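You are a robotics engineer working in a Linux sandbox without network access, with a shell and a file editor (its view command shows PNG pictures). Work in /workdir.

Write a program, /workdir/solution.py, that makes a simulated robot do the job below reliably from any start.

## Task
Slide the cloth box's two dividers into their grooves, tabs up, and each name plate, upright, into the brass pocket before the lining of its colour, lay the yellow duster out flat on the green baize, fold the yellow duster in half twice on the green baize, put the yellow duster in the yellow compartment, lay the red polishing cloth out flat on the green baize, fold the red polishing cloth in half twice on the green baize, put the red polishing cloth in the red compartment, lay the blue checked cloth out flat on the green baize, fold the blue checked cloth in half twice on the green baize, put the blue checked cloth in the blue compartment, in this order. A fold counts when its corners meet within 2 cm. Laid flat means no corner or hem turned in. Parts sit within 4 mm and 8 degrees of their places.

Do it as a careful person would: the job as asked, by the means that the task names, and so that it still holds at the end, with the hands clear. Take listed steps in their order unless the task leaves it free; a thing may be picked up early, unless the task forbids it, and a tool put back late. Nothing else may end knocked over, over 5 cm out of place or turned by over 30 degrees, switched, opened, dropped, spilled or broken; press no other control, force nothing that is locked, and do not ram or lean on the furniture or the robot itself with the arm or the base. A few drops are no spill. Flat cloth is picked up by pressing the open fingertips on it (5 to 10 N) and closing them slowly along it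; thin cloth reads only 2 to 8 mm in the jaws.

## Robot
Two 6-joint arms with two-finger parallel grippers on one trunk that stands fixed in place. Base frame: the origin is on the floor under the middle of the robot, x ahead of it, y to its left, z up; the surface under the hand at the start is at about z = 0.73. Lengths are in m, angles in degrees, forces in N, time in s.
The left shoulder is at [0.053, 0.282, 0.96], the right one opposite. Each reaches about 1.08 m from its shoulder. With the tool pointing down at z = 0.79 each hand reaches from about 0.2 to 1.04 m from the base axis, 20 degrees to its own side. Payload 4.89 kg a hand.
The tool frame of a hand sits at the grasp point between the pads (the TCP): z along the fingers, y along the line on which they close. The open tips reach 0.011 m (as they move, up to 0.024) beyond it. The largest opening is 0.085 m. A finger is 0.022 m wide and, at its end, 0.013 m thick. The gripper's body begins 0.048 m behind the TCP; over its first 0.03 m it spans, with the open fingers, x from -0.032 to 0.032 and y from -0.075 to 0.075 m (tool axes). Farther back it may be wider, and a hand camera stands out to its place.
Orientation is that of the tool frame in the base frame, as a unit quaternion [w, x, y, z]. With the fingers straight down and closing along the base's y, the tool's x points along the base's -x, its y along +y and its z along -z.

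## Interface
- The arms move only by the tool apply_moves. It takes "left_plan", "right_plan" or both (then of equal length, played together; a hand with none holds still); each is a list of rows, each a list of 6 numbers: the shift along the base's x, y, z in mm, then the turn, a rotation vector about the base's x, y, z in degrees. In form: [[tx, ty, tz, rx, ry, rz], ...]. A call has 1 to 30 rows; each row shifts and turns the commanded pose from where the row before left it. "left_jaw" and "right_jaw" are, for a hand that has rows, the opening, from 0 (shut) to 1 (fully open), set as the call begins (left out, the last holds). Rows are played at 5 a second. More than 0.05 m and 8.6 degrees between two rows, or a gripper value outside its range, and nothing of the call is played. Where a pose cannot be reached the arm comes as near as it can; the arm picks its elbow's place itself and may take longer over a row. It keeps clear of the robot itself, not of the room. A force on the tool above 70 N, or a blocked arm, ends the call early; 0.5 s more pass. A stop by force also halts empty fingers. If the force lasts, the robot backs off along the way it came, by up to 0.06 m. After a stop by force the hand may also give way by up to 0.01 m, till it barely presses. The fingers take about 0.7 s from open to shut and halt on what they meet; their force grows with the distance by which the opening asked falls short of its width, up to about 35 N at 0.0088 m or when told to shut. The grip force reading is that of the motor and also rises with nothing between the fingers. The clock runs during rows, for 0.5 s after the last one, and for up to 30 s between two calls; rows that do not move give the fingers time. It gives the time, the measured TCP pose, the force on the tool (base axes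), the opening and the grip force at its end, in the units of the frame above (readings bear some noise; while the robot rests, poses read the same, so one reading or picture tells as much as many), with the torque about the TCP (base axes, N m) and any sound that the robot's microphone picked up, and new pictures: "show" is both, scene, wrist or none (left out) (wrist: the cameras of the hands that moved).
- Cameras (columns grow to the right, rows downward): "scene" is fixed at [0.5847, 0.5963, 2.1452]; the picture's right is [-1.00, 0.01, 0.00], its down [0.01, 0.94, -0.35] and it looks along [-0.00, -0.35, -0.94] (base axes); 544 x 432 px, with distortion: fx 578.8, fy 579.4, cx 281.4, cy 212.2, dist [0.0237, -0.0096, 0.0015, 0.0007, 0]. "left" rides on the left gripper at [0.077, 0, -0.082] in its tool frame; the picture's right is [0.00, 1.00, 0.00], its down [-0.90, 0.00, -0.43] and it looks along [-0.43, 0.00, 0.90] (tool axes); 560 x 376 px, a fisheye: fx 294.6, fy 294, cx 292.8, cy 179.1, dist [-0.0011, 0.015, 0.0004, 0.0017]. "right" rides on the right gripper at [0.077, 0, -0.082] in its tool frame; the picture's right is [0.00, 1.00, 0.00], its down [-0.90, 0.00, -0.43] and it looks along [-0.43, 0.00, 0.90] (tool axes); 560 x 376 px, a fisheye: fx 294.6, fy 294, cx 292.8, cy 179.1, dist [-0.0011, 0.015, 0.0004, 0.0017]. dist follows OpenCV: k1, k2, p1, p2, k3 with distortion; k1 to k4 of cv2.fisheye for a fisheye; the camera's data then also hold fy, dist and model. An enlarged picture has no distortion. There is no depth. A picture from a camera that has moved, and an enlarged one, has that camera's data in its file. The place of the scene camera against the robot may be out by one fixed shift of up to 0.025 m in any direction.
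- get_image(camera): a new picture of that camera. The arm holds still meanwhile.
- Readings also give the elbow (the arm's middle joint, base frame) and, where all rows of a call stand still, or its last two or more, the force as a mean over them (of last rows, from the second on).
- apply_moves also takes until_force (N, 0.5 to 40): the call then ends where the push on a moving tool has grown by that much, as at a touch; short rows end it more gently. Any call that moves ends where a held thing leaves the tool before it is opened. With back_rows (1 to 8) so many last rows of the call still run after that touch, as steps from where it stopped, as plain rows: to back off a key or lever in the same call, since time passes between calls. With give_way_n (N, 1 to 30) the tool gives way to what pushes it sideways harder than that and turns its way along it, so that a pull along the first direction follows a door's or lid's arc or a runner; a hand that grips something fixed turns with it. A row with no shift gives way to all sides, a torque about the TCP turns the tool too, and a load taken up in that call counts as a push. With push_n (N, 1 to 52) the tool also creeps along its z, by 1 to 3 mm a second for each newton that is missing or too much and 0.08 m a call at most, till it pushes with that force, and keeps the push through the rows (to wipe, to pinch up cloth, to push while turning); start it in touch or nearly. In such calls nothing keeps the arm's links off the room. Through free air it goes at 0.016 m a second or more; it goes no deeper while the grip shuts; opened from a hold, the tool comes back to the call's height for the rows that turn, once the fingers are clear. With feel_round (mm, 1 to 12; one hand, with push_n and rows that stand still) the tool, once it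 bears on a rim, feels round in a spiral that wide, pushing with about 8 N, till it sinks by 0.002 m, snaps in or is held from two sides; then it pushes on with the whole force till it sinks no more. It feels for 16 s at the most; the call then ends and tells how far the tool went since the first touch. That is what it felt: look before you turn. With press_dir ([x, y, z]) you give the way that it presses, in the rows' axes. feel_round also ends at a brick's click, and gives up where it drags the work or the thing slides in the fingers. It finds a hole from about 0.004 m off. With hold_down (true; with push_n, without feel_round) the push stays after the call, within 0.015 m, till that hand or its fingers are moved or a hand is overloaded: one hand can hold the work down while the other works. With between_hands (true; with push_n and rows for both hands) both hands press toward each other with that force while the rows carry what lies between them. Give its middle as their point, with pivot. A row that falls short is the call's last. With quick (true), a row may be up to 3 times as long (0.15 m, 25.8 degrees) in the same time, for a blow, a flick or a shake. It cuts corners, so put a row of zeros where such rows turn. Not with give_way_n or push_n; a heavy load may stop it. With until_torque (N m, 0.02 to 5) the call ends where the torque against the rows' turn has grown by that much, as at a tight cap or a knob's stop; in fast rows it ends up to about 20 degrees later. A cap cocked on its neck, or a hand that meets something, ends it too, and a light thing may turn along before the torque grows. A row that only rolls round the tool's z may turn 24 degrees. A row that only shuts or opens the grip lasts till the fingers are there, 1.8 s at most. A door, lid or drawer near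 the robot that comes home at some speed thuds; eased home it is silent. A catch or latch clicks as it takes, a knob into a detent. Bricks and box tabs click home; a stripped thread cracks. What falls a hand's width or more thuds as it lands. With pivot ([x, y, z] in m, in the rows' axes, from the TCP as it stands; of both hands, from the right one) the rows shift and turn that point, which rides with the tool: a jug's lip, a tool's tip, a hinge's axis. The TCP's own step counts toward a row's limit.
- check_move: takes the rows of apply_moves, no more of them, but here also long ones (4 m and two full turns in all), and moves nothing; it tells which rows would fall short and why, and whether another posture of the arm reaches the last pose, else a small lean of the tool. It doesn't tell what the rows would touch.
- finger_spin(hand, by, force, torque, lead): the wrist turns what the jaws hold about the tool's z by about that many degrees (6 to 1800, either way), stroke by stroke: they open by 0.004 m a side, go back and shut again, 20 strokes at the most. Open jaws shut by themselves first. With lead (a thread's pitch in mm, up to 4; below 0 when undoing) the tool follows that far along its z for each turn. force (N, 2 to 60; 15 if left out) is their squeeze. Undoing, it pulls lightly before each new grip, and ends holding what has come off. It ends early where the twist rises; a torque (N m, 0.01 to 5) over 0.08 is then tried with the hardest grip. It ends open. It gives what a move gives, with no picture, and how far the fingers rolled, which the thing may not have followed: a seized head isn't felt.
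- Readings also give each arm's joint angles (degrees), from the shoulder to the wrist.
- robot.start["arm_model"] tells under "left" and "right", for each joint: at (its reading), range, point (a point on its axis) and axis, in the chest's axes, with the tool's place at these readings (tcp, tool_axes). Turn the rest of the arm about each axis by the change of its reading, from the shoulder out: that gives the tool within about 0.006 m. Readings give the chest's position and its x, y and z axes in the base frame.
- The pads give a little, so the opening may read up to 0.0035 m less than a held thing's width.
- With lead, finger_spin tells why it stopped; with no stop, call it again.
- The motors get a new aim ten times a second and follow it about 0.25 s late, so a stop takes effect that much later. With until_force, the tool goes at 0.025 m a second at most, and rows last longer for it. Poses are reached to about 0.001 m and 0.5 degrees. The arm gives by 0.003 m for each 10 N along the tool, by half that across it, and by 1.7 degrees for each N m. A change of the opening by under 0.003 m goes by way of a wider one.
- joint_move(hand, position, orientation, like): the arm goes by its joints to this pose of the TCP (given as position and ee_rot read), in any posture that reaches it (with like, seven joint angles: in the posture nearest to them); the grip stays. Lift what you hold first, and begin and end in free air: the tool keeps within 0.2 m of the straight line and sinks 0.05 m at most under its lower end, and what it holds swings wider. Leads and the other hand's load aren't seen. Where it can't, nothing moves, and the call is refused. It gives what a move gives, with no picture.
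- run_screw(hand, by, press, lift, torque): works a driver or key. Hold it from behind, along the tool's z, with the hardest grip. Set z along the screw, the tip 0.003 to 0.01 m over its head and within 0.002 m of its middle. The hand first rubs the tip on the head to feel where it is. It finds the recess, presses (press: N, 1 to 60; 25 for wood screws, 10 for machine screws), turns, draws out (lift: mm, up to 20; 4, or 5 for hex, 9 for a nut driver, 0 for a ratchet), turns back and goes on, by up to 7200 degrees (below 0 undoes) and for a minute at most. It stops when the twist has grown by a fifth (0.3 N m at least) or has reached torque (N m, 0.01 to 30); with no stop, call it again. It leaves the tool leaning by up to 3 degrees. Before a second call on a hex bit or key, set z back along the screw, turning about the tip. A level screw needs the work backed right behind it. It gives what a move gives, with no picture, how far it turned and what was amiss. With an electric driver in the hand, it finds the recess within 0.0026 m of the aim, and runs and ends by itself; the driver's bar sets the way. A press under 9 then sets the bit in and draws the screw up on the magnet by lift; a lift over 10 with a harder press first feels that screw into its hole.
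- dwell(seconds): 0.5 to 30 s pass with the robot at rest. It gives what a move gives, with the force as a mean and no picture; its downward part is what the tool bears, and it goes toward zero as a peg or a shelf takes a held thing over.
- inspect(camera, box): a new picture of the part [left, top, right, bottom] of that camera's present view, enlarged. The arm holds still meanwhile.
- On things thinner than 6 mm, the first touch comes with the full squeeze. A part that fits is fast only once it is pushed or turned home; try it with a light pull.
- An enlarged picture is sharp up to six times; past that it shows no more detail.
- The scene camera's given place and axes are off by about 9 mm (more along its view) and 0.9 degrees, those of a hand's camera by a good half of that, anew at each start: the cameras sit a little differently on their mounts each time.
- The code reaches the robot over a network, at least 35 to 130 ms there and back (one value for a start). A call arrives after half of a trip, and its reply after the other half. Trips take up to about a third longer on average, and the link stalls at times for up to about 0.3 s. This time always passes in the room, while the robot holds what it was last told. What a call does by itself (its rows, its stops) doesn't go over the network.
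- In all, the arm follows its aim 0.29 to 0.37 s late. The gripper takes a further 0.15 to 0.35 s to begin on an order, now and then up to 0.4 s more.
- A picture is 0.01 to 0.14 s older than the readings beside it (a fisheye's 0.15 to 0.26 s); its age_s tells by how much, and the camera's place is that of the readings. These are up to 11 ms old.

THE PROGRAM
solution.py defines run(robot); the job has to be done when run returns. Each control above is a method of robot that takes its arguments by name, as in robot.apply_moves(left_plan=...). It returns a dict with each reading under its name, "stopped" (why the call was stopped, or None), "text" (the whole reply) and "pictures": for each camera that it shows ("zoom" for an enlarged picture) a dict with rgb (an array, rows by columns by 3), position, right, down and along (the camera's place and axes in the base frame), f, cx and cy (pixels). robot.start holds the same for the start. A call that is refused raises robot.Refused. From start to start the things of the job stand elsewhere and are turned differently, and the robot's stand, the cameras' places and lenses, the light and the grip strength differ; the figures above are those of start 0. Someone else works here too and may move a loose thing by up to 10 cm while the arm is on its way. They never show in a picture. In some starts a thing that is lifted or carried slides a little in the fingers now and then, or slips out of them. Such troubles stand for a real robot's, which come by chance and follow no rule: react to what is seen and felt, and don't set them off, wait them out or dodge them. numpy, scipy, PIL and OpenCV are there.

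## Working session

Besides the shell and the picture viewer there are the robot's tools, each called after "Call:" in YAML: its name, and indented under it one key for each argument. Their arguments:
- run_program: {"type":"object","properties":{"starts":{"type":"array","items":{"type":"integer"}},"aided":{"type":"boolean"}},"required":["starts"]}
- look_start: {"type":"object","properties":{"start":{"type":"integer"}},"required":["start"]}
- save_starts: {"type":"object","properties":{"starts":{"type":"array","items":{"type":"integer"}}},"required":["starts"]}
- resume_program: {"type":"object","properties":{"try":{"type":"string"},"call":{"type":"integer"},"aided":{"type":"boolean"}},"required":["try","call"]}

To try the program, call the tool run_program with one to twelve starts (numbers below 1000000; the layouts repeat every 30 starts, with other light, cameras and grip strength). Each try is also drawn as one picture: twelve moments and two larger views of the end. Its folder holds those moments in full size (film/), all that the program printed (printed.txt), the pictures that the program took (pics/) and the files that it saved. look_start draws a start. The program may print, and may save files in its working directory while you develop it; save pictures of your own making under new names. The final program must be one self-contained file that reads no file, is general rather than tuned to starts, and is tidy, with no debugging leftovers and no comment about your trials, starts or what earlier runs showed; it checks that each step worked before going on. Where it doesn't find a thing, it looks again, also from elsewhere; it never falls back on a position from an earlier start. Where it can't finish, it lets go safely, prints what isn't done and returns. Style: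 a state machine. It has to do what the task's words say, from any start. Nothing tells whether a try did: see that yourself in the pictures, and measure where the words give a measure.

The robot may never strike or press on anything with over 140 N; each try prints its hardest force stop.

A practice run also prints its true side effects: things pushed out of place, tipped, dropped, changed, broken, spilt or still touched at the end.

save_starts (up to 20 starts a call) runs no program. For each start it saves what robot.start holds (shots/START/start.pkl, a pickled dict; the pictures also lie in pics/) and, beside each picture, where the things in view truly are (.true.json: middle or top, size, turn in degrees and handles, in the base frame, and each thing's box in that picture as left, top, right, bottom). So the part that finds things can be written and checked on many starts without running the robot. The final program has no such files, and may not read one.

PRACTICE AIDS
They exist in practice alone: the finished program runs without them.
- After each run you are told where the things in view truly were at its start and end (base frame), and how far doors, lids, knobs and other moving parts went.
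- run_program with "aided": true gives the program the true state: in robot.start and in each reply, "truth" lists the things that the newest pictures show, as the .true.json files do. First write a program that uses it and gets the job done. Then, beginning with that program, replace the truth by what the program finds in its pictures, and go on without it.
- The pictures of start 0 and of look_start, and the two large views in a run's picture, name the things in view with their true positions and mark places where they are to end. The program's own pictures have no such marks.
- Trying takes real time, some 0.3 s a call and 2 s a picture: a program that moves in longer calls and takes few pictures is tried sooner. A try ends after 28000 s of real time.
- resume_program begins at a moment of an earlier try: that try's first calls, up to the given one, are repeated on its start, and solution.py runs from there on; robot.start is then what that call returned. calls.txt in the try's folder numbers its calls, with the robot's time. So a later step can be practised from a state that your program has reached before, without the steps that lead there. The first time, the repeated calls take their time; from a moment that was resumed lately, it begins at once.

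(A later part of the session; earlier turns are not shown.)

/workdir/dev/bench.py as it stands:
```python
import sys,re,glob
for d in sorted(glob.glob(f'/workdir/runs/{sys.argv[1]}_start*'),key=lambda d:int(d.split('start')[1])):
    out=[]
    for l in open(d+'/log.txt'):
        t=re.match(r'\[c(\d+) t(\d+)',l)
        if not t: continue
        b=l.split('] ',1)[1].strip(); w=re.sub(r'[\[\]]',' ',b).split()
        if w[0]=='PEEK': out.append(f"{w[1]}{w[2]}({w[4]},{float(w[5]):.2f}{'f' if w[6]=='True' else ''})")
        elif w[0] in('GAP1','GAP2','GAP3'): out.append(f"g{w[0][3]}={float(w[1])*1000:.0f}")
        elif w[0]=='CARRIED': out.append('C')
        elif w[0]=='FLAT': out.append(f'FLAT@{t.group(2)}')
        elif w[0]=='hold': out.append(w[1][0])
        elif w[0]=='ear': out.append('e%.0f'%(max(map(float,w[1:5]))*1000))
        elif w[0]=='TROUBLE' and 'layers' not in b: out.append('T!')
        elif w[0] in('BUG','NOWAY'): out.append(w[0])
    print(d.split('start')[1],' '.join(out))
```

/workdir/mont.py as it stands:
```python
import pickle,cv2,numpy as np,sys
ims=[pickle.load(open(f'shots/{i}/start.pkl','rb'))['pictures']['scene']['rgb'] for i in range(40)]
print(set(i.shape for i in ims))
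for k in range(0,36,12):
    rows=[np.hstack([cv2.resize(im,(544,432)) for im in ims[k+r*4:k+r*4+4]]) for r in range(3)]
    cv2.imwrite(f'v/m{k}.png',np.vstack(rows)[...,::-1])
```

```bash
cd /workdir; ls runs/034_start73/dbg | head -40; grep -E "open\?|hold|taut|NOWAY|TROUBLE" runs/034_start73/log.txt | cut -c1-170 | head -60; cat dev/mont.py
```

```text
0014_001_heap.jpg
0030_002_yellow.jpg
0042_003_yellow.jpg
0055_004_yellow.jpg
0075_005_yellow.jpg
0094_006_yellow.jpg
0113_007_yellow.jpg
0133_008_yellow.jpg
0151_009_yellow.jpg
0170_010_yellow.jpg
0190_011_yellow.jpg
0210_012_yellow.jpg
0230_013_yellow.jpg
0249_014_yellow.jpg
0269_015_yellow.jpg
0288_016_yellow.jpg
0307_017_yellow.jpg
0327_018_yellow.jpg
0347_019_yellow.jpg
0367_020_yellow.jpg
0386_021_yellow.jpg
0405_022_yellow.jpg
[c30 t51 r126] open? 0.0266 [0.1118 0.2659 0.0883 0.2346] [0.0294 0.0111 0.001  0.018 ] 0.0373 [-0.0516  0.008 ]
[c30 t51 r127] hold span [ 0.6248 -0.0547  0.     72.2238  0.2591  0.    ] False
[c36 t63 r166] taut 0.2591399176190822 0.2845344094181074
[c42 t72 r201] open? 0.022 [0.1201 0.2663 0.0379 0.2533] [0.0089 0.     0.0007 0.0189] 0.0397 [-0.0361 -0.0233]
[c42 t72 r202] hold span [ 0.7083 -0.01    0.     88.4192  0.2695  0.    ] False
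[c49 t88 r245] taut 0.26948895948790574 0.2879753254726069
[c55 t96 r283] open? 0.0283 [0.051  0.2983 0.1657 0.2228] [0.     0.0152 0.0007 0.0093] 0.0276 [-0.0164 -0.024 ]
[c55 t96 r284] hold leg [ 0.6334  0.0411  0.     34.6532  0.0914  0.    ] False
[c62 t114 r334] taut 0.0914058345460213 0.2430228491242742
[c75 t132 r392] open? 0.049 [0.2358 0.2557 0.1879 0.2124] [0.     0.     0.0071 0.0037] 0.0089 [-0.0187 -0.0452]
[c75 t132 r393] hold side [  0.6372  -0.1071   0.     170.8451   0.2131   0.    ] False
[c81 t148 r430] taut 0.21312241839538054 0.22076544387449937
[c94 t170 r489] open? 0.058 [0.2731 0.2428 0.2754 0.2024] [0.0224 0.0098 0.0047 0.003 ] 0.0169 [-0.0049 -0.0483]
[c94 t170 r491] hold hem [0.617  0.1025 0.     3.0137 0.2346 0.    ] False
[c100 t185 r520] taut 0.23457013043446343 0.2337058214569366
[c113 t203 r570] open? 0.0712 [0.2643 0.2656 0.2784 0.2662] [0.     0.0053 0.0051 0.0076] 0.0134 [-0.0022 -0.0381]
[c113 t203 r571] hold hem [ 0.5063 -0.0111  0.     92.1694  0.2384  0.    ] False
[c120 t217 r608] taut 0.2383509288177813 0.238539543855362
[c133 t234 r659] open? 0.0707 [0.2573 0.2639 0.2757 0.2725] [0.0009 0.0066 0.0039 0.0027] 0.0164 [-0.0138 -0.0292]
[c133 t234 r661] hold hem [ 0.4962 -0.0179  0.     93.0887  0.2432  0.    ] False
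[c139 t246 r683] taut 0.24320026950528786 0.2405032648104669
[c151 t263 r727] open? 0.0716 [0.2646 0.268  0.2746 0.2673] [0.0038 0.002  0.0021 0.0038] 0.0133 [-0.0119 -0.0394]
[c151 t263 r728] hold hem [ 0.4977 -0.0129  0.     92.1167  0.2418  0.    ] False
[c157 t275 r759] taut 0.24179395901669026 0.24257511467286538
[c170 t293 r807] open? 0.0709 [0.262  0.2664 0.2743 0.2729] [0.0007 0.0078 0.005  0.0015] 0.0168 [-0.0023 -0.0205]
[c170 t293 r808] hold hem [ 0.4904 -0.0286  0.     95.8865  0.2394  0.    ] False
[c177 t306 r833] taut 0.239427446687031 0.23590268413735646
[c190 t325 r880] open? 0.0718 [0.2643 0.2696 0.2757 0.2657] [0.0032 0.002  0.0016 0.0028] 0.013 [-0.0133 -0.0374]
[c190 t325 r881] hold hem [ 0.4958 -0.0125  0.     92.325   0.241   0.    ] False
[c197 t338 r908] taut 0.2409878968198307 0.24316582457339841
[c210 t357 r956] open? 0.0713 [0.2568 0.2668 0.2694 0.2737] [0.     0.0064 0.002  0.004 ] 0.0159 [-0.0121 -0.0374]
[c210 t357 r957] hold hem [ 0.5021 -0.0092  0.     91.9523  0.2419  0.    ] False
[c217 t370 r981] taut 0.2418534691562017 0.2394311790570951
[c230 t389 r1023] open? 0.0714 [0.2646 0.2678 0.2738 0.2666] [0.004  0.0022 0.0023 0.0021] 0.0123 [-0.0129 -0.0392]
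[c230 t389 r1024] hold hem [ 0.4975 -0.0158  0.     92.4226  0.2428  0.    ] False
[c236 t401 r1043] taut 0.24284201538019248 0.2446973153920966
[c249 t419 r1083] open? 0.0716 [0.2594 0.2642 0.2754 0.2752] [0.     0.0074 0.0013 0.0042] 0.0163 [-0.0142 -0.0339]
[c249 t419 r1084] hold hem [ 0.4959 -0.0141  0.     93.2399  0.2425  0.    ] False
[c256 t432 r1110] taut 0.24252714759762944 0.24091007171064446
[c269 t450 r1157] open? 0.0717 [0.2638 0.269  0.2767 0.2653] [0.0037 0.0013 0.0027 0.0025] 0.0121 [-0.014  -0.0385]
[c269 t450 r1158] hold hem [ 0.4956 -0.017   0.     92.9643  0.2409  0.    ] False
[c275 t463 r1180] taut 0.2408672978519904 0.24040272345469027
[c288 t480 r1229] open? 0.0719 [0.2594 0.2636 0.2761 0.2769] [0.0009 0.0086 0.0005 0.0056] 0.0161 [-0.014  -0.0339]
[c288 t480 r1230] hold hem [ 0.4957 -0.0135  0.     92.7983  0.2421  0.    ] False
[c294 t493 r1257] taut 0.2421327847424202 0.23920298141830135
[c307 t512 r1309] open? 0.0719 [0.2624 0.2691 0.2761 0.2665] [0.0035 0.0012 0.0024 0.0028] 0.0133 [-0.0125 -0.0379]
[c307 t512 r1310] hold hem [ 0.4983 -0.0164  0.     93.7019  0.2415  0.    ] False
[c314 t525 r1342] taut 0.24154590598755551 0.24129743783144206
[c327 t543 r1390] open? 0.072 [0.2597 0.2629 0.2742 0.2735] [0.0006 0.0073 0.     0.0012] 0.0156 [-0.0141 -0.034 ]
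[c327 t543 r1391] hold hem [ 0.4949 -0.014   0.     93.2272  0.2414  0.    ] False
[c334 t556 r1421] taut 0.2414429243359883 0.2383306526862907
[c347 t574 r1471] open? 0.0714 [0.2668 0.2716 0.2759 0.2679] [0.0051 0.0039 0.0039 0.0039] 0.0144 [-0.0111 -0.0384]
[c347 t574 r1472] hold hem [ 0.4961 -0.0116  0.     91.8878  0.2417  0.    ] False
[c354 t587 r1497] taut 0.24170842248441263 0.24236305339945696
[c367 t606 r1542] open? 0.0719 [0.2603 0.2627 0.2762 0.2729] [0.0013 0.0081 0.0018 0.0028] 0.0168 [-0.013  -0.0352]
[c367 t606 r1543] hold hem [ 0.4955 -0.0126  0.     92.4241  0.2404  0.    ] False
[c373 t618 r1565] taut 0.24035641238770897 0.23879851392516774
[c386 t636 r1614] open? 0.0712 [0.2628 0.2692 0.2756 0.2666] [0.0045 0.0012 0.0049 0.0025] 0.0137 [-0.0101 -0.0384]
[c386 t636 r1615] hold hem [ 0.4976 -0.0104  0.     91.9841  0.2405  0.    ] False
[c392 t649 r1639] taut 0.24051985116404717 0.2406354998938959
import sys,cv2,numpy as np,re
"""mont.py cols w h files : each picture fitted into a w x h tile, with start and call"""
cols,w,h=map(int,sys.argv[1:4]); T=[]
key=lambda f:(int(re.search(r'start(\d+)',f).group(1)),f)
for f in sorted(sys.argv[4:],key=key):
    im=cv2.imread(f); s=min(w/im.shape[1],h/im.shape[0]); im=cv2.resize(im,None,fx=s,fy=s,interpolation=cv2.INTER_AREA); t=np.zeros((h,w,3),np.uint8); im=im[:h,:w]; t[:im.shape[0],:im.shape[1]]=im
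    n=f"{key(f)[0]}:{f.split('/')[-1].split('_')[0].lstrip('0')}"
    cv2.putText(t,n,(2,12),0,0.42,(0,0,0),3); cv2.putText(t,n,(2,12),0,0.42,(255,255,255),1); T.append(t)
while len(T)%cols: T.append(0*T[0])
cv2.imwrite('/workdir/v/a.png',np.vstack([np.hstack(T[i:i+cols]) for i in range(0,len(T),cols)]))
```

```bash
cd /workdir; cat src/f_pair.py
```

```text
# ---------------------------------------------------------------- both hands on a cloth

LEANS = sorted(product(range(-30, 50, 10), repeat=2), key=lambda leans: leans[0] ** 2 + leans[1] ** 2)
LOOSE = 0.018
SPARE = 0.008
PINCH = 0.044


class Stand(namedtuple("Stand", "x y height angle span tilt", defaults=[0.0])):
    """A place of the two hands side by side, their fingers closing across the line between them.

    x, y is the middle between the fingertips, height their height over the table, angle the
    heading from the right to the left, and tilt how far the fingers point to the pair's front.
    """

    @staticmethod
    def on(left, right, height=0.0):
        return Stand(*(left + right)[:2] / 2, height, 90 + wrap(heading(left - right) - 90),
                     np.linalg.norm((left - right)[:2]))

    @property
    def middle(self):
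        return np.array([self.x, self.y])

    @property
    def front(self):
        return toward(self.angle - 90)

    def point(self, hand):
        return self.middle + toward(self.angle) * SIDE[hand] * self.span / 2

    def moved(self, by=(0.0, 0.0), **changes):
        return self._replace(x=self.x + by[0], y=self.y + by[1], **changes)

    def toward(self, other, share):
        return Stand(*(np.array(self) + share * (np.array(other) - self)))


class Pair:
    """The two hands working together on the table."""

    def __init__(self, body, table):
        self.body, self.table = body, table
        self.leans = None

    def present(self):
        left, right = (self.body.pose(hand)([0, 0, tip_reach(0)]) for hand in HANDS)
        return Stand.on(left, right, (left[2] + right[2]) / 2 - self.table.level)

    def hand_at(self, hand, stand, lean, opening):
        """A hand's pose at a stand, leaning so far outward; off the table it tilts as need be."""
        inward = stand.angle - (180 if hand == "left" else 0)
        point = at(stand.point(hand), self.table.level + stand.height)
        for more in (0,) if stand.height < 0.002 else (0, 12, -12, 24, -24, 36, -36):
            r = turn(at(-toward(stand.angle), 0) * (stand.tilt + more)) @ pointing(inward, lean, inward)
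            pose = tips_at(point, r, opening)
            if self.body.reaches(hand, pose) and (stand.height > 0.1 or self.body.room(pose, opening) > 0.004):
                return pose
        return None

    def unbroken(self, hand, poses):
        """Whether the wrist can go from each of these poses to the next without turning the long way round."""
        return np.all(np.abs(np.diff([self.body.arms[hand].yaw(pose) for pose in poses])) < 150)

    def plan(self, stands, openings, leans=None):
        """The least leans with which both hands can take these stands, and their poses there; or None."""
        known = {}

        def path(hand, lean):
            if (hand, lean) not in known:
                poses = list(takewhile(bool, (self.hand_at(hand, s, lean, w) for s, w in zip(stands, openings))))
                known[hand, lean] = poses if len(poses) == len(stands) and self.unbroken(hand, poses) else None
            return known[hand, lean]

        for left, right in ([leans] if leans else []) + LEANS:
            if path("left", left) and path("right", right):
                paths = {"left": path("left", left), "right": path("right", right)}
                if all(self.body.clearance(dict(zip(HANDS, poses))) > 0.003 for poses in zip(*paths.values())):
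                    return (left, right), paths
        return None

    def route(self, stands, opening=0.0, start=None, leans=None):
        """The leans and paths that take the hands from start through these stands, or None."""
        marks = []
        for last, stand in zip([start or self.present(), *stands], stands):
            count = int(abs(stand.angle - last.angle) // 30) + 1
            marks += [last.toward(stand, (k + 1) / count) for k in range(count)]
        planned = self.plan(marks, [opening] * len(marks), leans)
        if planned:
            return planned
        paths = {hand: [] for hand in HANDS}
        for mark in marks:
            planned = self.plan([mark], [opening], leans if mark.height < 0.07 else None)
            if planned is None:
                return None
            for hand in HANDS:
                paths[hand] += planned[1][hand]
        return (planned[0], paths) if all(self.unbroken(hand, paths[hand]) for hand in HANDS) else None

    def on_table(self, stand):
        """The stand and opening for a pinch in which no finger comes down beyond the table's near edge."""
        inward = stand.front * np.sign(stand.front[0])
        beyond = self.table.near + 0.004 - min(stand.point(hand)[0] for hand in HANDS) + inward[0] * PINCH / 2
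        narrowing = np.clip(beyond / max(inward[0], 0.3), 0, PINCH / 2)
        return stand.moved(inward * narrowing / 2), PINCH - narrowing

    def prepare(self, stand, onward):
        """Choose leans for a pinch at a stand; tells whether the hands can get there and go on from it."""
        stand, opening = self.on_table(stand)
        planned = abs(stand.angle - 90) < 115 and opening > 0.027 and self.plan([stand, stand], [opening, 0])
        route = planned and self.route([stand.moved(height=0.09), stand, *onward], leans=planned[0])
        if route and self.body.passable({hand: [pose.shifted([0, -0.006 * SIDE[hand], 0]) for pose in path]
                                         for hand, path in route[1].items()}):
            self.leans = planned[0]
            return True
        return False

    def move(self, stands, opening=0.0, brisk=False, **how):
        """Go through stands, keeping the present leans where that can be done."""
        route = self.route(stands, opening, leans=self.leans)
        if route is None:
            raise Trouble("the two hands cannot go that way together")
        self.leans, paths = route
        (self.body.hurry if brisk else self.body.travel)(paths, **how)

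    def to_lookout(self):
        """Bring the empty hands over the baize, each camera over its half."""
        here, there = self.present(), Stand(*self.table.middle, 0.27, 90, 0.19)
        wide = {hand: WIDEST for hand in HANDS}
        route = here.span < 0.4 and self.route([here.moved(height=max(here.height, 0.11)), there])
        if route and self.body.passable(route[1]):
            self.body.hurry(route[1], jaws=wide, rest=2)
        else:
            self.table.send({hand: path[0] for hand, path in self.plan([there], [0])[1].items()}, jaws=wide, rest=2)
        self.leans = None

    def pinch(self, stand, inward=None):
        """Pinch at a stand. Given the way into the cloth, the inner fingers pin it and the outer ones scoop."""
        (stand, opening), leans = self.on_table(stand), self.leans
        self.move([stand.moved(height=0.09)], opening, brisk=True, jaws={hand: opening for hand in HANDS}, rest=1)
        self.leans = leans
        self.move([stand.moved(height=0.02), stand.moved(height=0.0005)], opening, step=0.025)
        if inward is None:
            self.body.pinch(HANDS)
        else:
            self.body.press(HANDS)
            self.body.sweep({hand: -inward for hand in HANDS}, opening, 0)
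        if not all(self.body.loaded(hand) for hand in HANDS):
            raise Trouble("the cloth was not caught by both hands")

    def stretch(self):
        """Draw the hands apart until the cloth is taut; gives their span."""
        if self.body.shift({hand: [0, 0.1 * SIDE[hand], 0] for hand in HANDS}, step=0.005, until_force=2):
            raise Trouble("the cloth did not come taut between the hands")
        return self.present().span

    def let_go(self, stand, way):
        """Ease the fingers open, and draw them off so that what they held falls that way."""
        self.body.stay(HANDS, 1, jaw=LOOSE)
        offs = [stand.moved(way * far, height=stand.height + 0.025) for far in (0.03, 0.02, 0.01, 0.0)]
        roomy = (off for off in offs if self.plan([stand.toward(off, 0.5), off], [LOOSE + SPARE] * 2))
        self.move([next(roomy, offs[-1])], LOOSE, step=0.013)

    def ironing(self, stand, way, width):
        """The stand from which to iron a hem that was laid down at another, and the plan for a stroke so wide."""
        start = stand.moved(-0.014 * way, height=0.0005, tilt=0.0)
        return start, self.plan([start, start.moved(way * width / 2)], [0, width], self.leans)

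    def iron(self, stand, way):
        """Pin the cloth with the rear fingers, and stroke the front ones out over its hem as far as there is room."""
        for width in (0.034, 0.028, 0.023, 0.017, 0.011):
            start, planned = self.ironing(stand, way, width)
            if planned:
                self.leans = planned[0]
                self.move([start.moved(height=0.035)], jaws={hand: 0 for hand in HANDS}, rest=1)
                self.move([start], step=0.015)
                self.body.press(HANDS)
                self.body.sweep({hand: way for hand in HANDS}, 0, width)
                self.body.shift({hand: 0.04 * UP for hand in HANDS})
                return

    def drag(self, points, shifts):
        """Slide the uppermost cloth at a left and a right point by these shifts; tells whether that was in reach."""
        start, end = Stand.on(*points), Stand.on(*points + shifts)
        planned = self.plan([start, end], [0, 0])
        if not planned:
            return False
        self.move([start.moved(height=0.09)], brisk=True, jaws={hand: 0 for hand in HANDS}, rest=1)
        self.leans = planned[0]
        self.move([start.moved(height=0.02), start.moved(height=0.002)], step=0.025)
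        self.body.drag(dict(zip(HANDS, shifts)))
        return True


# ---------------------------------------------------------------- one hand on a cloth

BITE = 0.032
THICKEST_GRIP = 0.0072


class Single:
    """One hand working on the table, its fingers closing along a given way."""

    def __init__(self, body, table, hand, way, quarter, floor=0.0):
        """quarter is the hand's yaw counted from the way, 90 or -90; floor is the height of what the cloth lies on."""
        self.body, self.table, self.hand = body, table, hand
        self.way, self.quarter, self.level = way, quarter, table.level + floor

    def tips(self, point, height, lean=0.0, opening=0.0):
        """The pose with the fingertips over a point, pointing along the way by lean; None if it cannot be taken."""
        for roll in (0, 10, -10, 20, -20, 30, -30):
            r = turn(at(self.way, 0) * roll) @ pointing(heading(self.way) + self.quarter, lean, heading(self.way))
            pose = tips_at(at(point, self.level + height), r, opening)
            if self.body.reaches(self.hand, pose) and self.body.room(pose, opening) > 0.003:
                return pose
        return None

    def awkwardness(self, poses):
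        """How far the poses lean and turn the wrist; infinite if they cannot be taken one after the other."""
        if not all(poses):
            return np.inf
        arm = self.body.arms[self.hand]
        yaws = np.array([arm.yaw(pose) - arm.heading(pose) for pose in poses])
        if np.any(np.abs(np.diff(yaws)) > 170):
            return np.inf
        return np.mean([abs(pose.r[2, 0]) for pose in poses]) * 200 + np.abs(yaws).max() / 10

    def over_edge(self, edge, layers):
        """The poses that bring the open fingers down on an edge that the way leads into, the outer one on the table."""
        return [self.tips(edge + self.way * (BITE - PINCH / 2), height, straddling(layers, PINCH), PINCH)
                for height in (0.1, 0.025, 0.001)]

    def scoop(self, edge, layers):
        """Pin the cloth with the inner finger, and scoop all layers of its edge up against it with the outer one.

        A thick grip is a wad that leaves some layers loose: that is stroked out, and the edge is taken a little off.
        """
        body, hand = self.body, self.hand
        self.table.bring(hand, self.over_edge(edge, layers)[0], PINCH, rest=1)
        for aside in (0.0, 0.007, -0.007):
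            down = self.over_edge(edge + across(self.way) * aside + self.way * aside / 2, layers)[1:]
            if not all(down):
                break
            body.travel({hand: down}, step=0.025)
            body.press([hand])
            body.sweep({hand: -self.way}, PINCH, 0, layers)
            dbg("grip", "scoop", body.opening(hand))  #DBG
            if body.loaded(hand) and body.opening(hand) < THICKEST_GRIP:
                return
            body.sweep({hand: -self.way}, 0, PINCH, layers)
            body.shift({hand: 0.025 * UP})
        raise Trouble("the cloth's edge was not caught")

    def let_go(self):
        self.body.stay([self.hand], 1, jaw=0.022)
        self.body.shift({self.hand: at(self.way * 0.036, 0.022)}, step=0.013)

    def touch(self, point, opening=0.0):
        """Bear down with one fingertip at a point, and the other one that far on along the way."""
        body, hand = self.body, self.hand
        above, *down = (self.tips(point + self.way * opening / 2, height, 0, opening) for height in (0.035, 0.015, 0.002))
        if not (above and all(down)):
            raise Trouble("the hand cannot come down on that part of the cloth")
        if body.is_at(hand, above, 0.09, 50):
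            body.travel({hand: [above]}, jaws={hand: opening}, rest=1)
        else:
            self.table.bring(hand, above, opening, rest=1)
        body.travel({hand: down}, step=0.02)
        body.press([hand])

    def stroke(self, point, *openings):
        """Pin the cloth at a point with one finger, and stroke along the way with the other, from opening to opening."""
        self.touch(point, openings[0])
        for first, last in zip(openings, openings[1:]):
            self.body.sweep({self.hand: self.way}, first, last)
        self.body.shift({self.hand: 0.04 * UP})


def handiest(body, table, point, way, opening=0.0, floor=0.0):
    """The hand, and its turn, that works most easily at a point with its fingers closing along a way; or None."""
    def cost(single):
        poses = [single.tips(point + way * opening * share, height, 0, opening * 2 * share)
                 for share, height in ((0, 0.1), (0, 0.002), (0.25, 0.002), (0.5, 0.002), (0.5, 0.04))]
        return single.awkwardness(poses) - 60 * SIDE[single.hand] * (point[1] - table.middle[1] / 2)

    best = min((Single(body, table, hand, way, quarter, floor) for hand, quarter in product(HANDS, (90, -90))), key=cost)
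    return best if cost(best) < np.inf else None
```

```bash
cd /workdir; python3 dev/mont.py 4 380 400 runs/034_start73/dbg/0{113,133,151,170,190,210}*.jpg runs/034_start66/dbg/*yellow*.jpg 2>&1; ls runs/034_start66/dbg
```

```text
0014_001_heap.jpg
0030_002_yellow.jpg
0042_003_yellow.jpg
0062_004_yellow.jpg
0082_005_yellow.jpg
0102_006_ear.jpg
0115_007_flat.jpg
0136_008_strip.jpg
0158_009_packet.jpg
0179_010_heap.jpg
0195_011_yellow.jpg
0207_012_yellow.jpg
0227_013_yellow.jpg
0239_014_yellow.jpg
0258_015_yellow.jpg
0277_016_yellow.jpg
0297_017_yellow.jpg
0317_018_yellow.jpg
0336_019_yellow.jpg
0355_020_yellow.jpg
0375_021_ear.jpg
0396_022_yellow.jpg
0415_023_ear.jpg
lay_067Z_1_10.0.jpg
```

View /workdir/v/a.png

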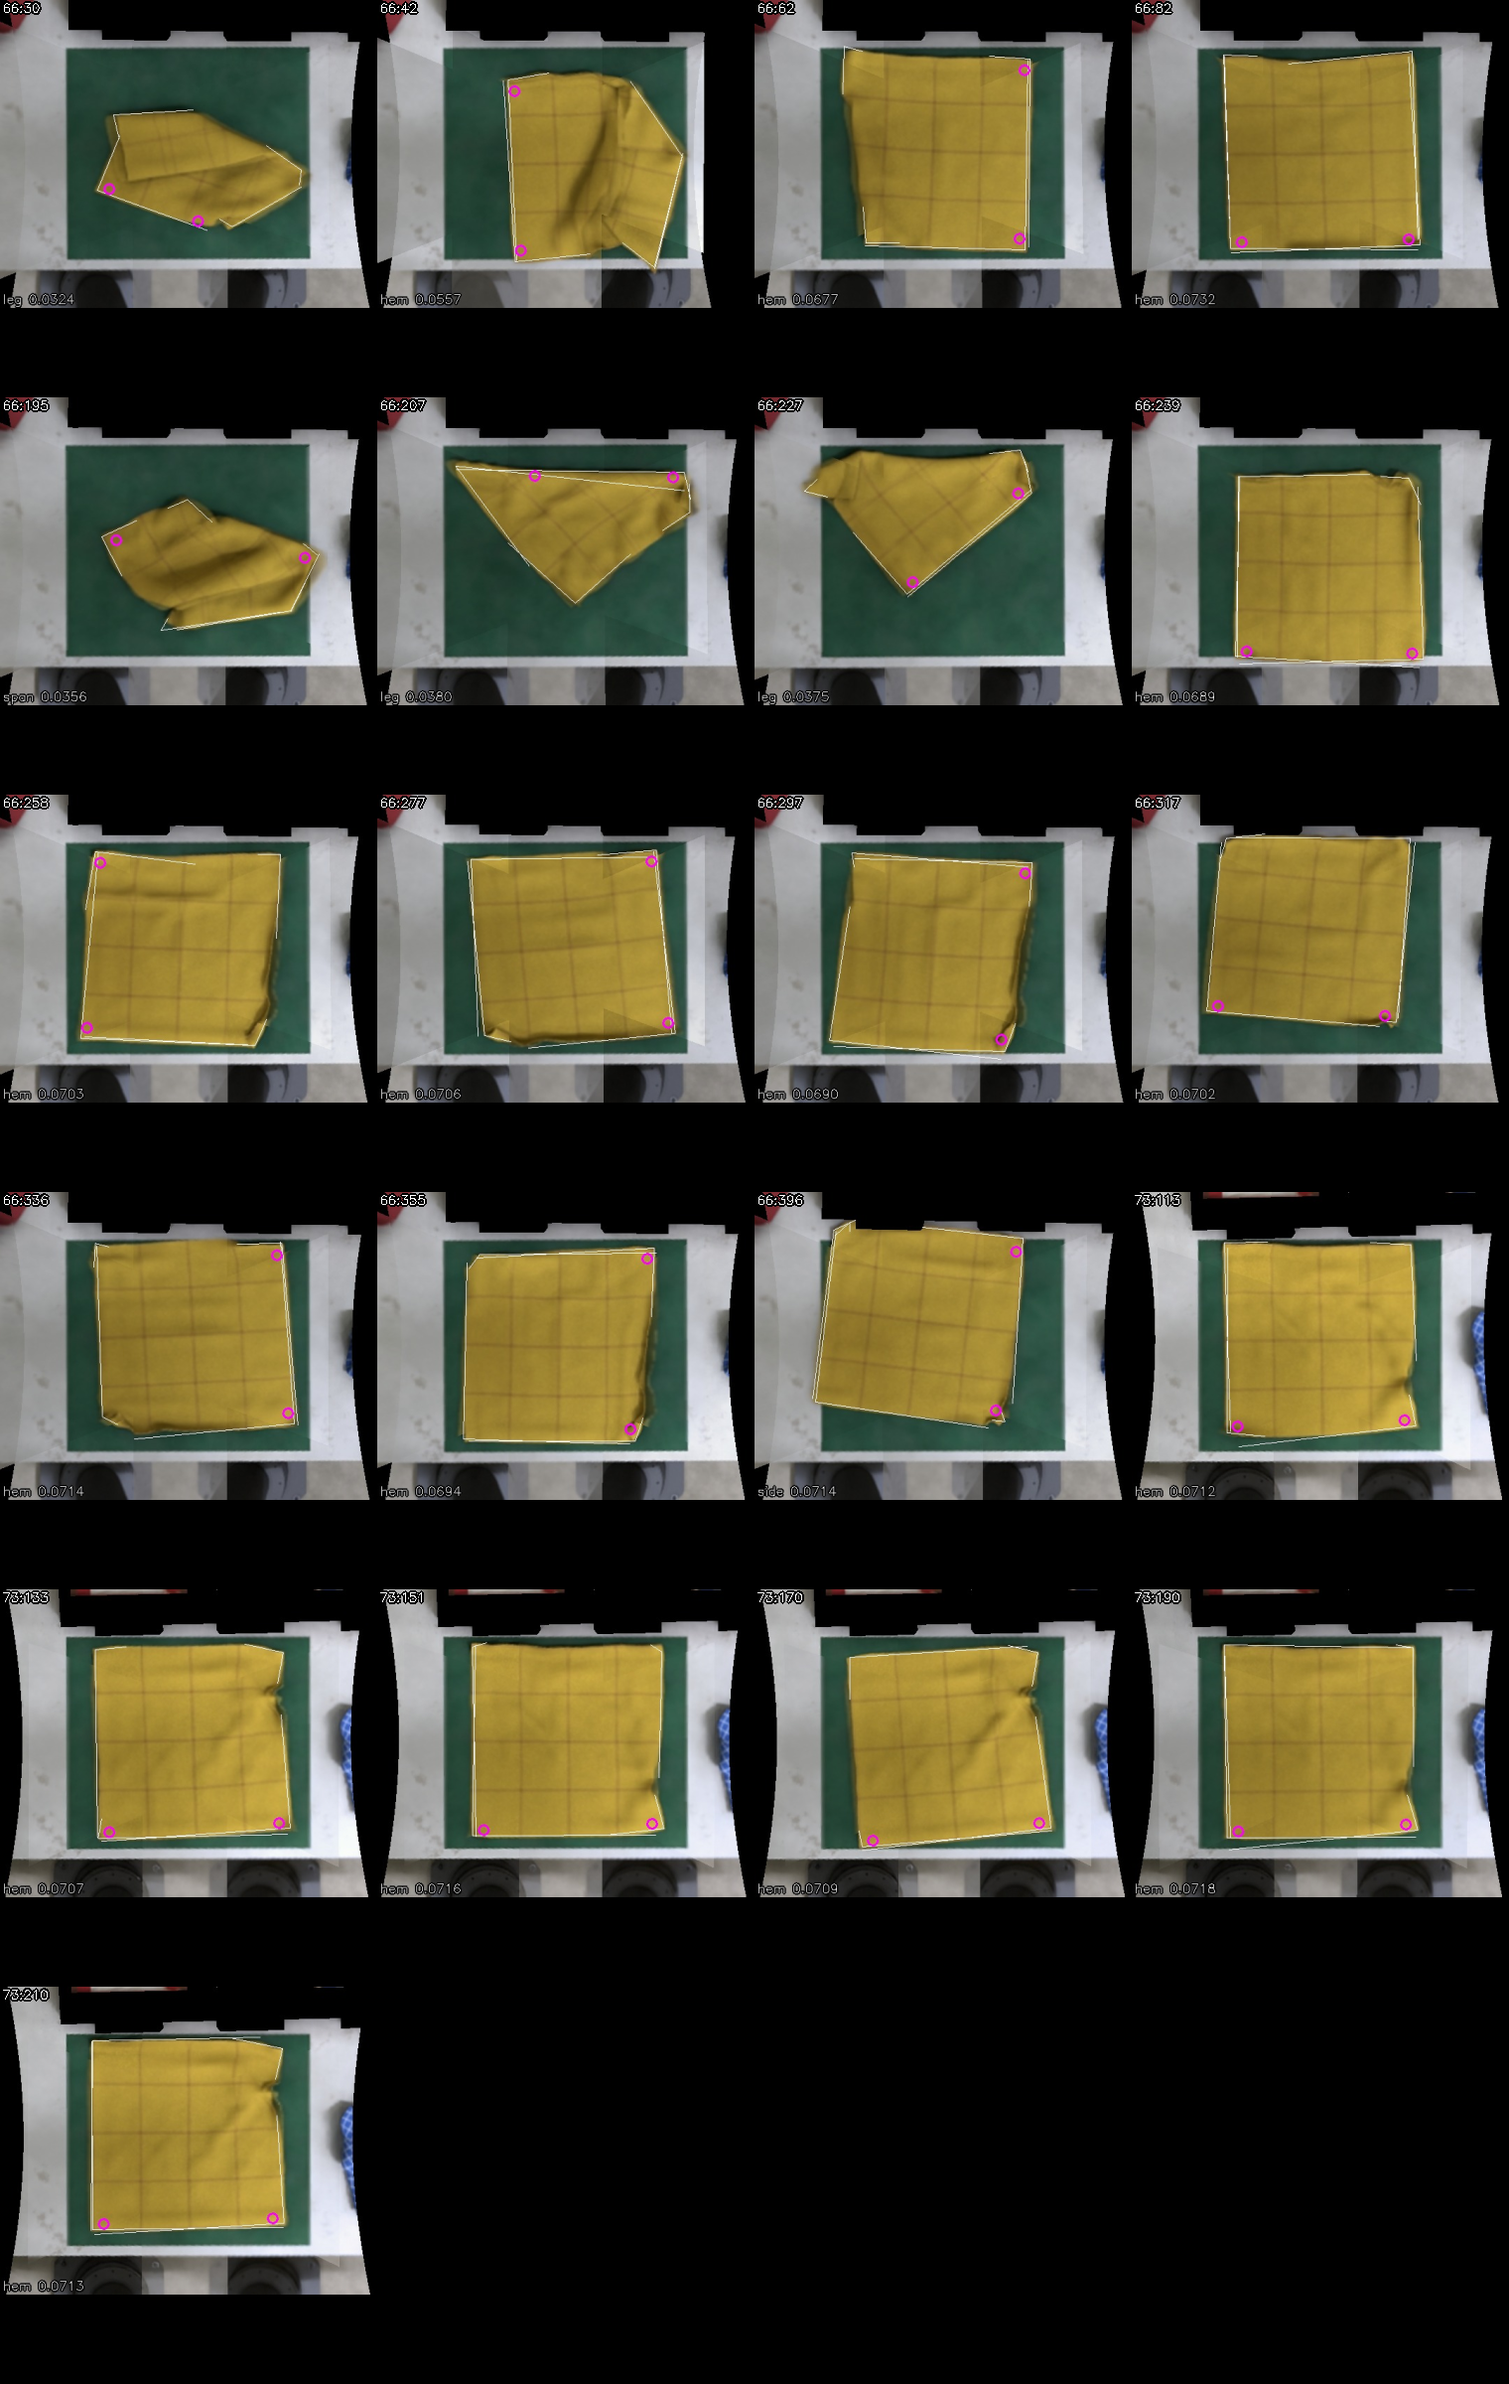

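```bash
cd /workdir; python3 dev/mont.py 7 270 220 $(ls runs/034_start17/dbg/0*.jpg | grep -E "yellow|ear|flat") $(ls runs/034_start21/dbg/0*.jpg | grep -E "yellow|ear|flat") ; python3 dev/bench.py 033 | cut -c1-300
```

```text
0 s s l T! l s s l h e7 e6 h e13 e8 e6 h e6 h e13 e9 e10 h h h h h
2 h s h l T! s h e12 e6 e6 h h FLAT@336 g1=11 g1=9 g2=14 g2=12 C s s l s s l l s s
4 l h h FLAT@138 g1=13 g1=7 g2=11 g2=15 C C NOWAY g3=27
9 s l h h e8 e8 e5 h e7 h e7 FLAT@322 g1=3 T! g1=24 g1=18 g1=9 g2=18 g2=9 C NOWAY g3=53
11 l T! s s l T! l s s s l h h FLAT@327 g1=14 g1=9 g2=10 g2=11 C C NOWAY g3=5
12 l s h e5 FLAT@152 g1=6 g2=5 C NOWAY g3=3
16 l s h FLAT@142 g1=12 g1=9 g2=12 g2=11 C NOWAY g3=45
17 s l l h e6 h e6 e6 FLAT@260 g1=10 g1=6 g2=10 g2=9 C C NOWAY g3=2
21 s l s FLAT@138 g1=10 g1=6 g2=32 g2=10 T! g2=11 g2=13 C C NOWAY g3=3
26 s l s h s h e7 e8 e6 h h e6 FLAT@366 g1=10 g1=4 T! g1=18 g1=12 g2=22 g2=8 C g3=78
27 h s l T! l h h h e15 e13 e10 h e8 FLAT@378 g1=17 g1=9 T! g1=30 g1=11 T! g1=24 g1=12 g2=22 g2=18 g2=16 g3=2
70 s l h h h e6 e5 FLAT@236 g1=6 g2=65 l l h h h FLAT@431 g1=8 g2=8 C C NOWAY g3=83
```

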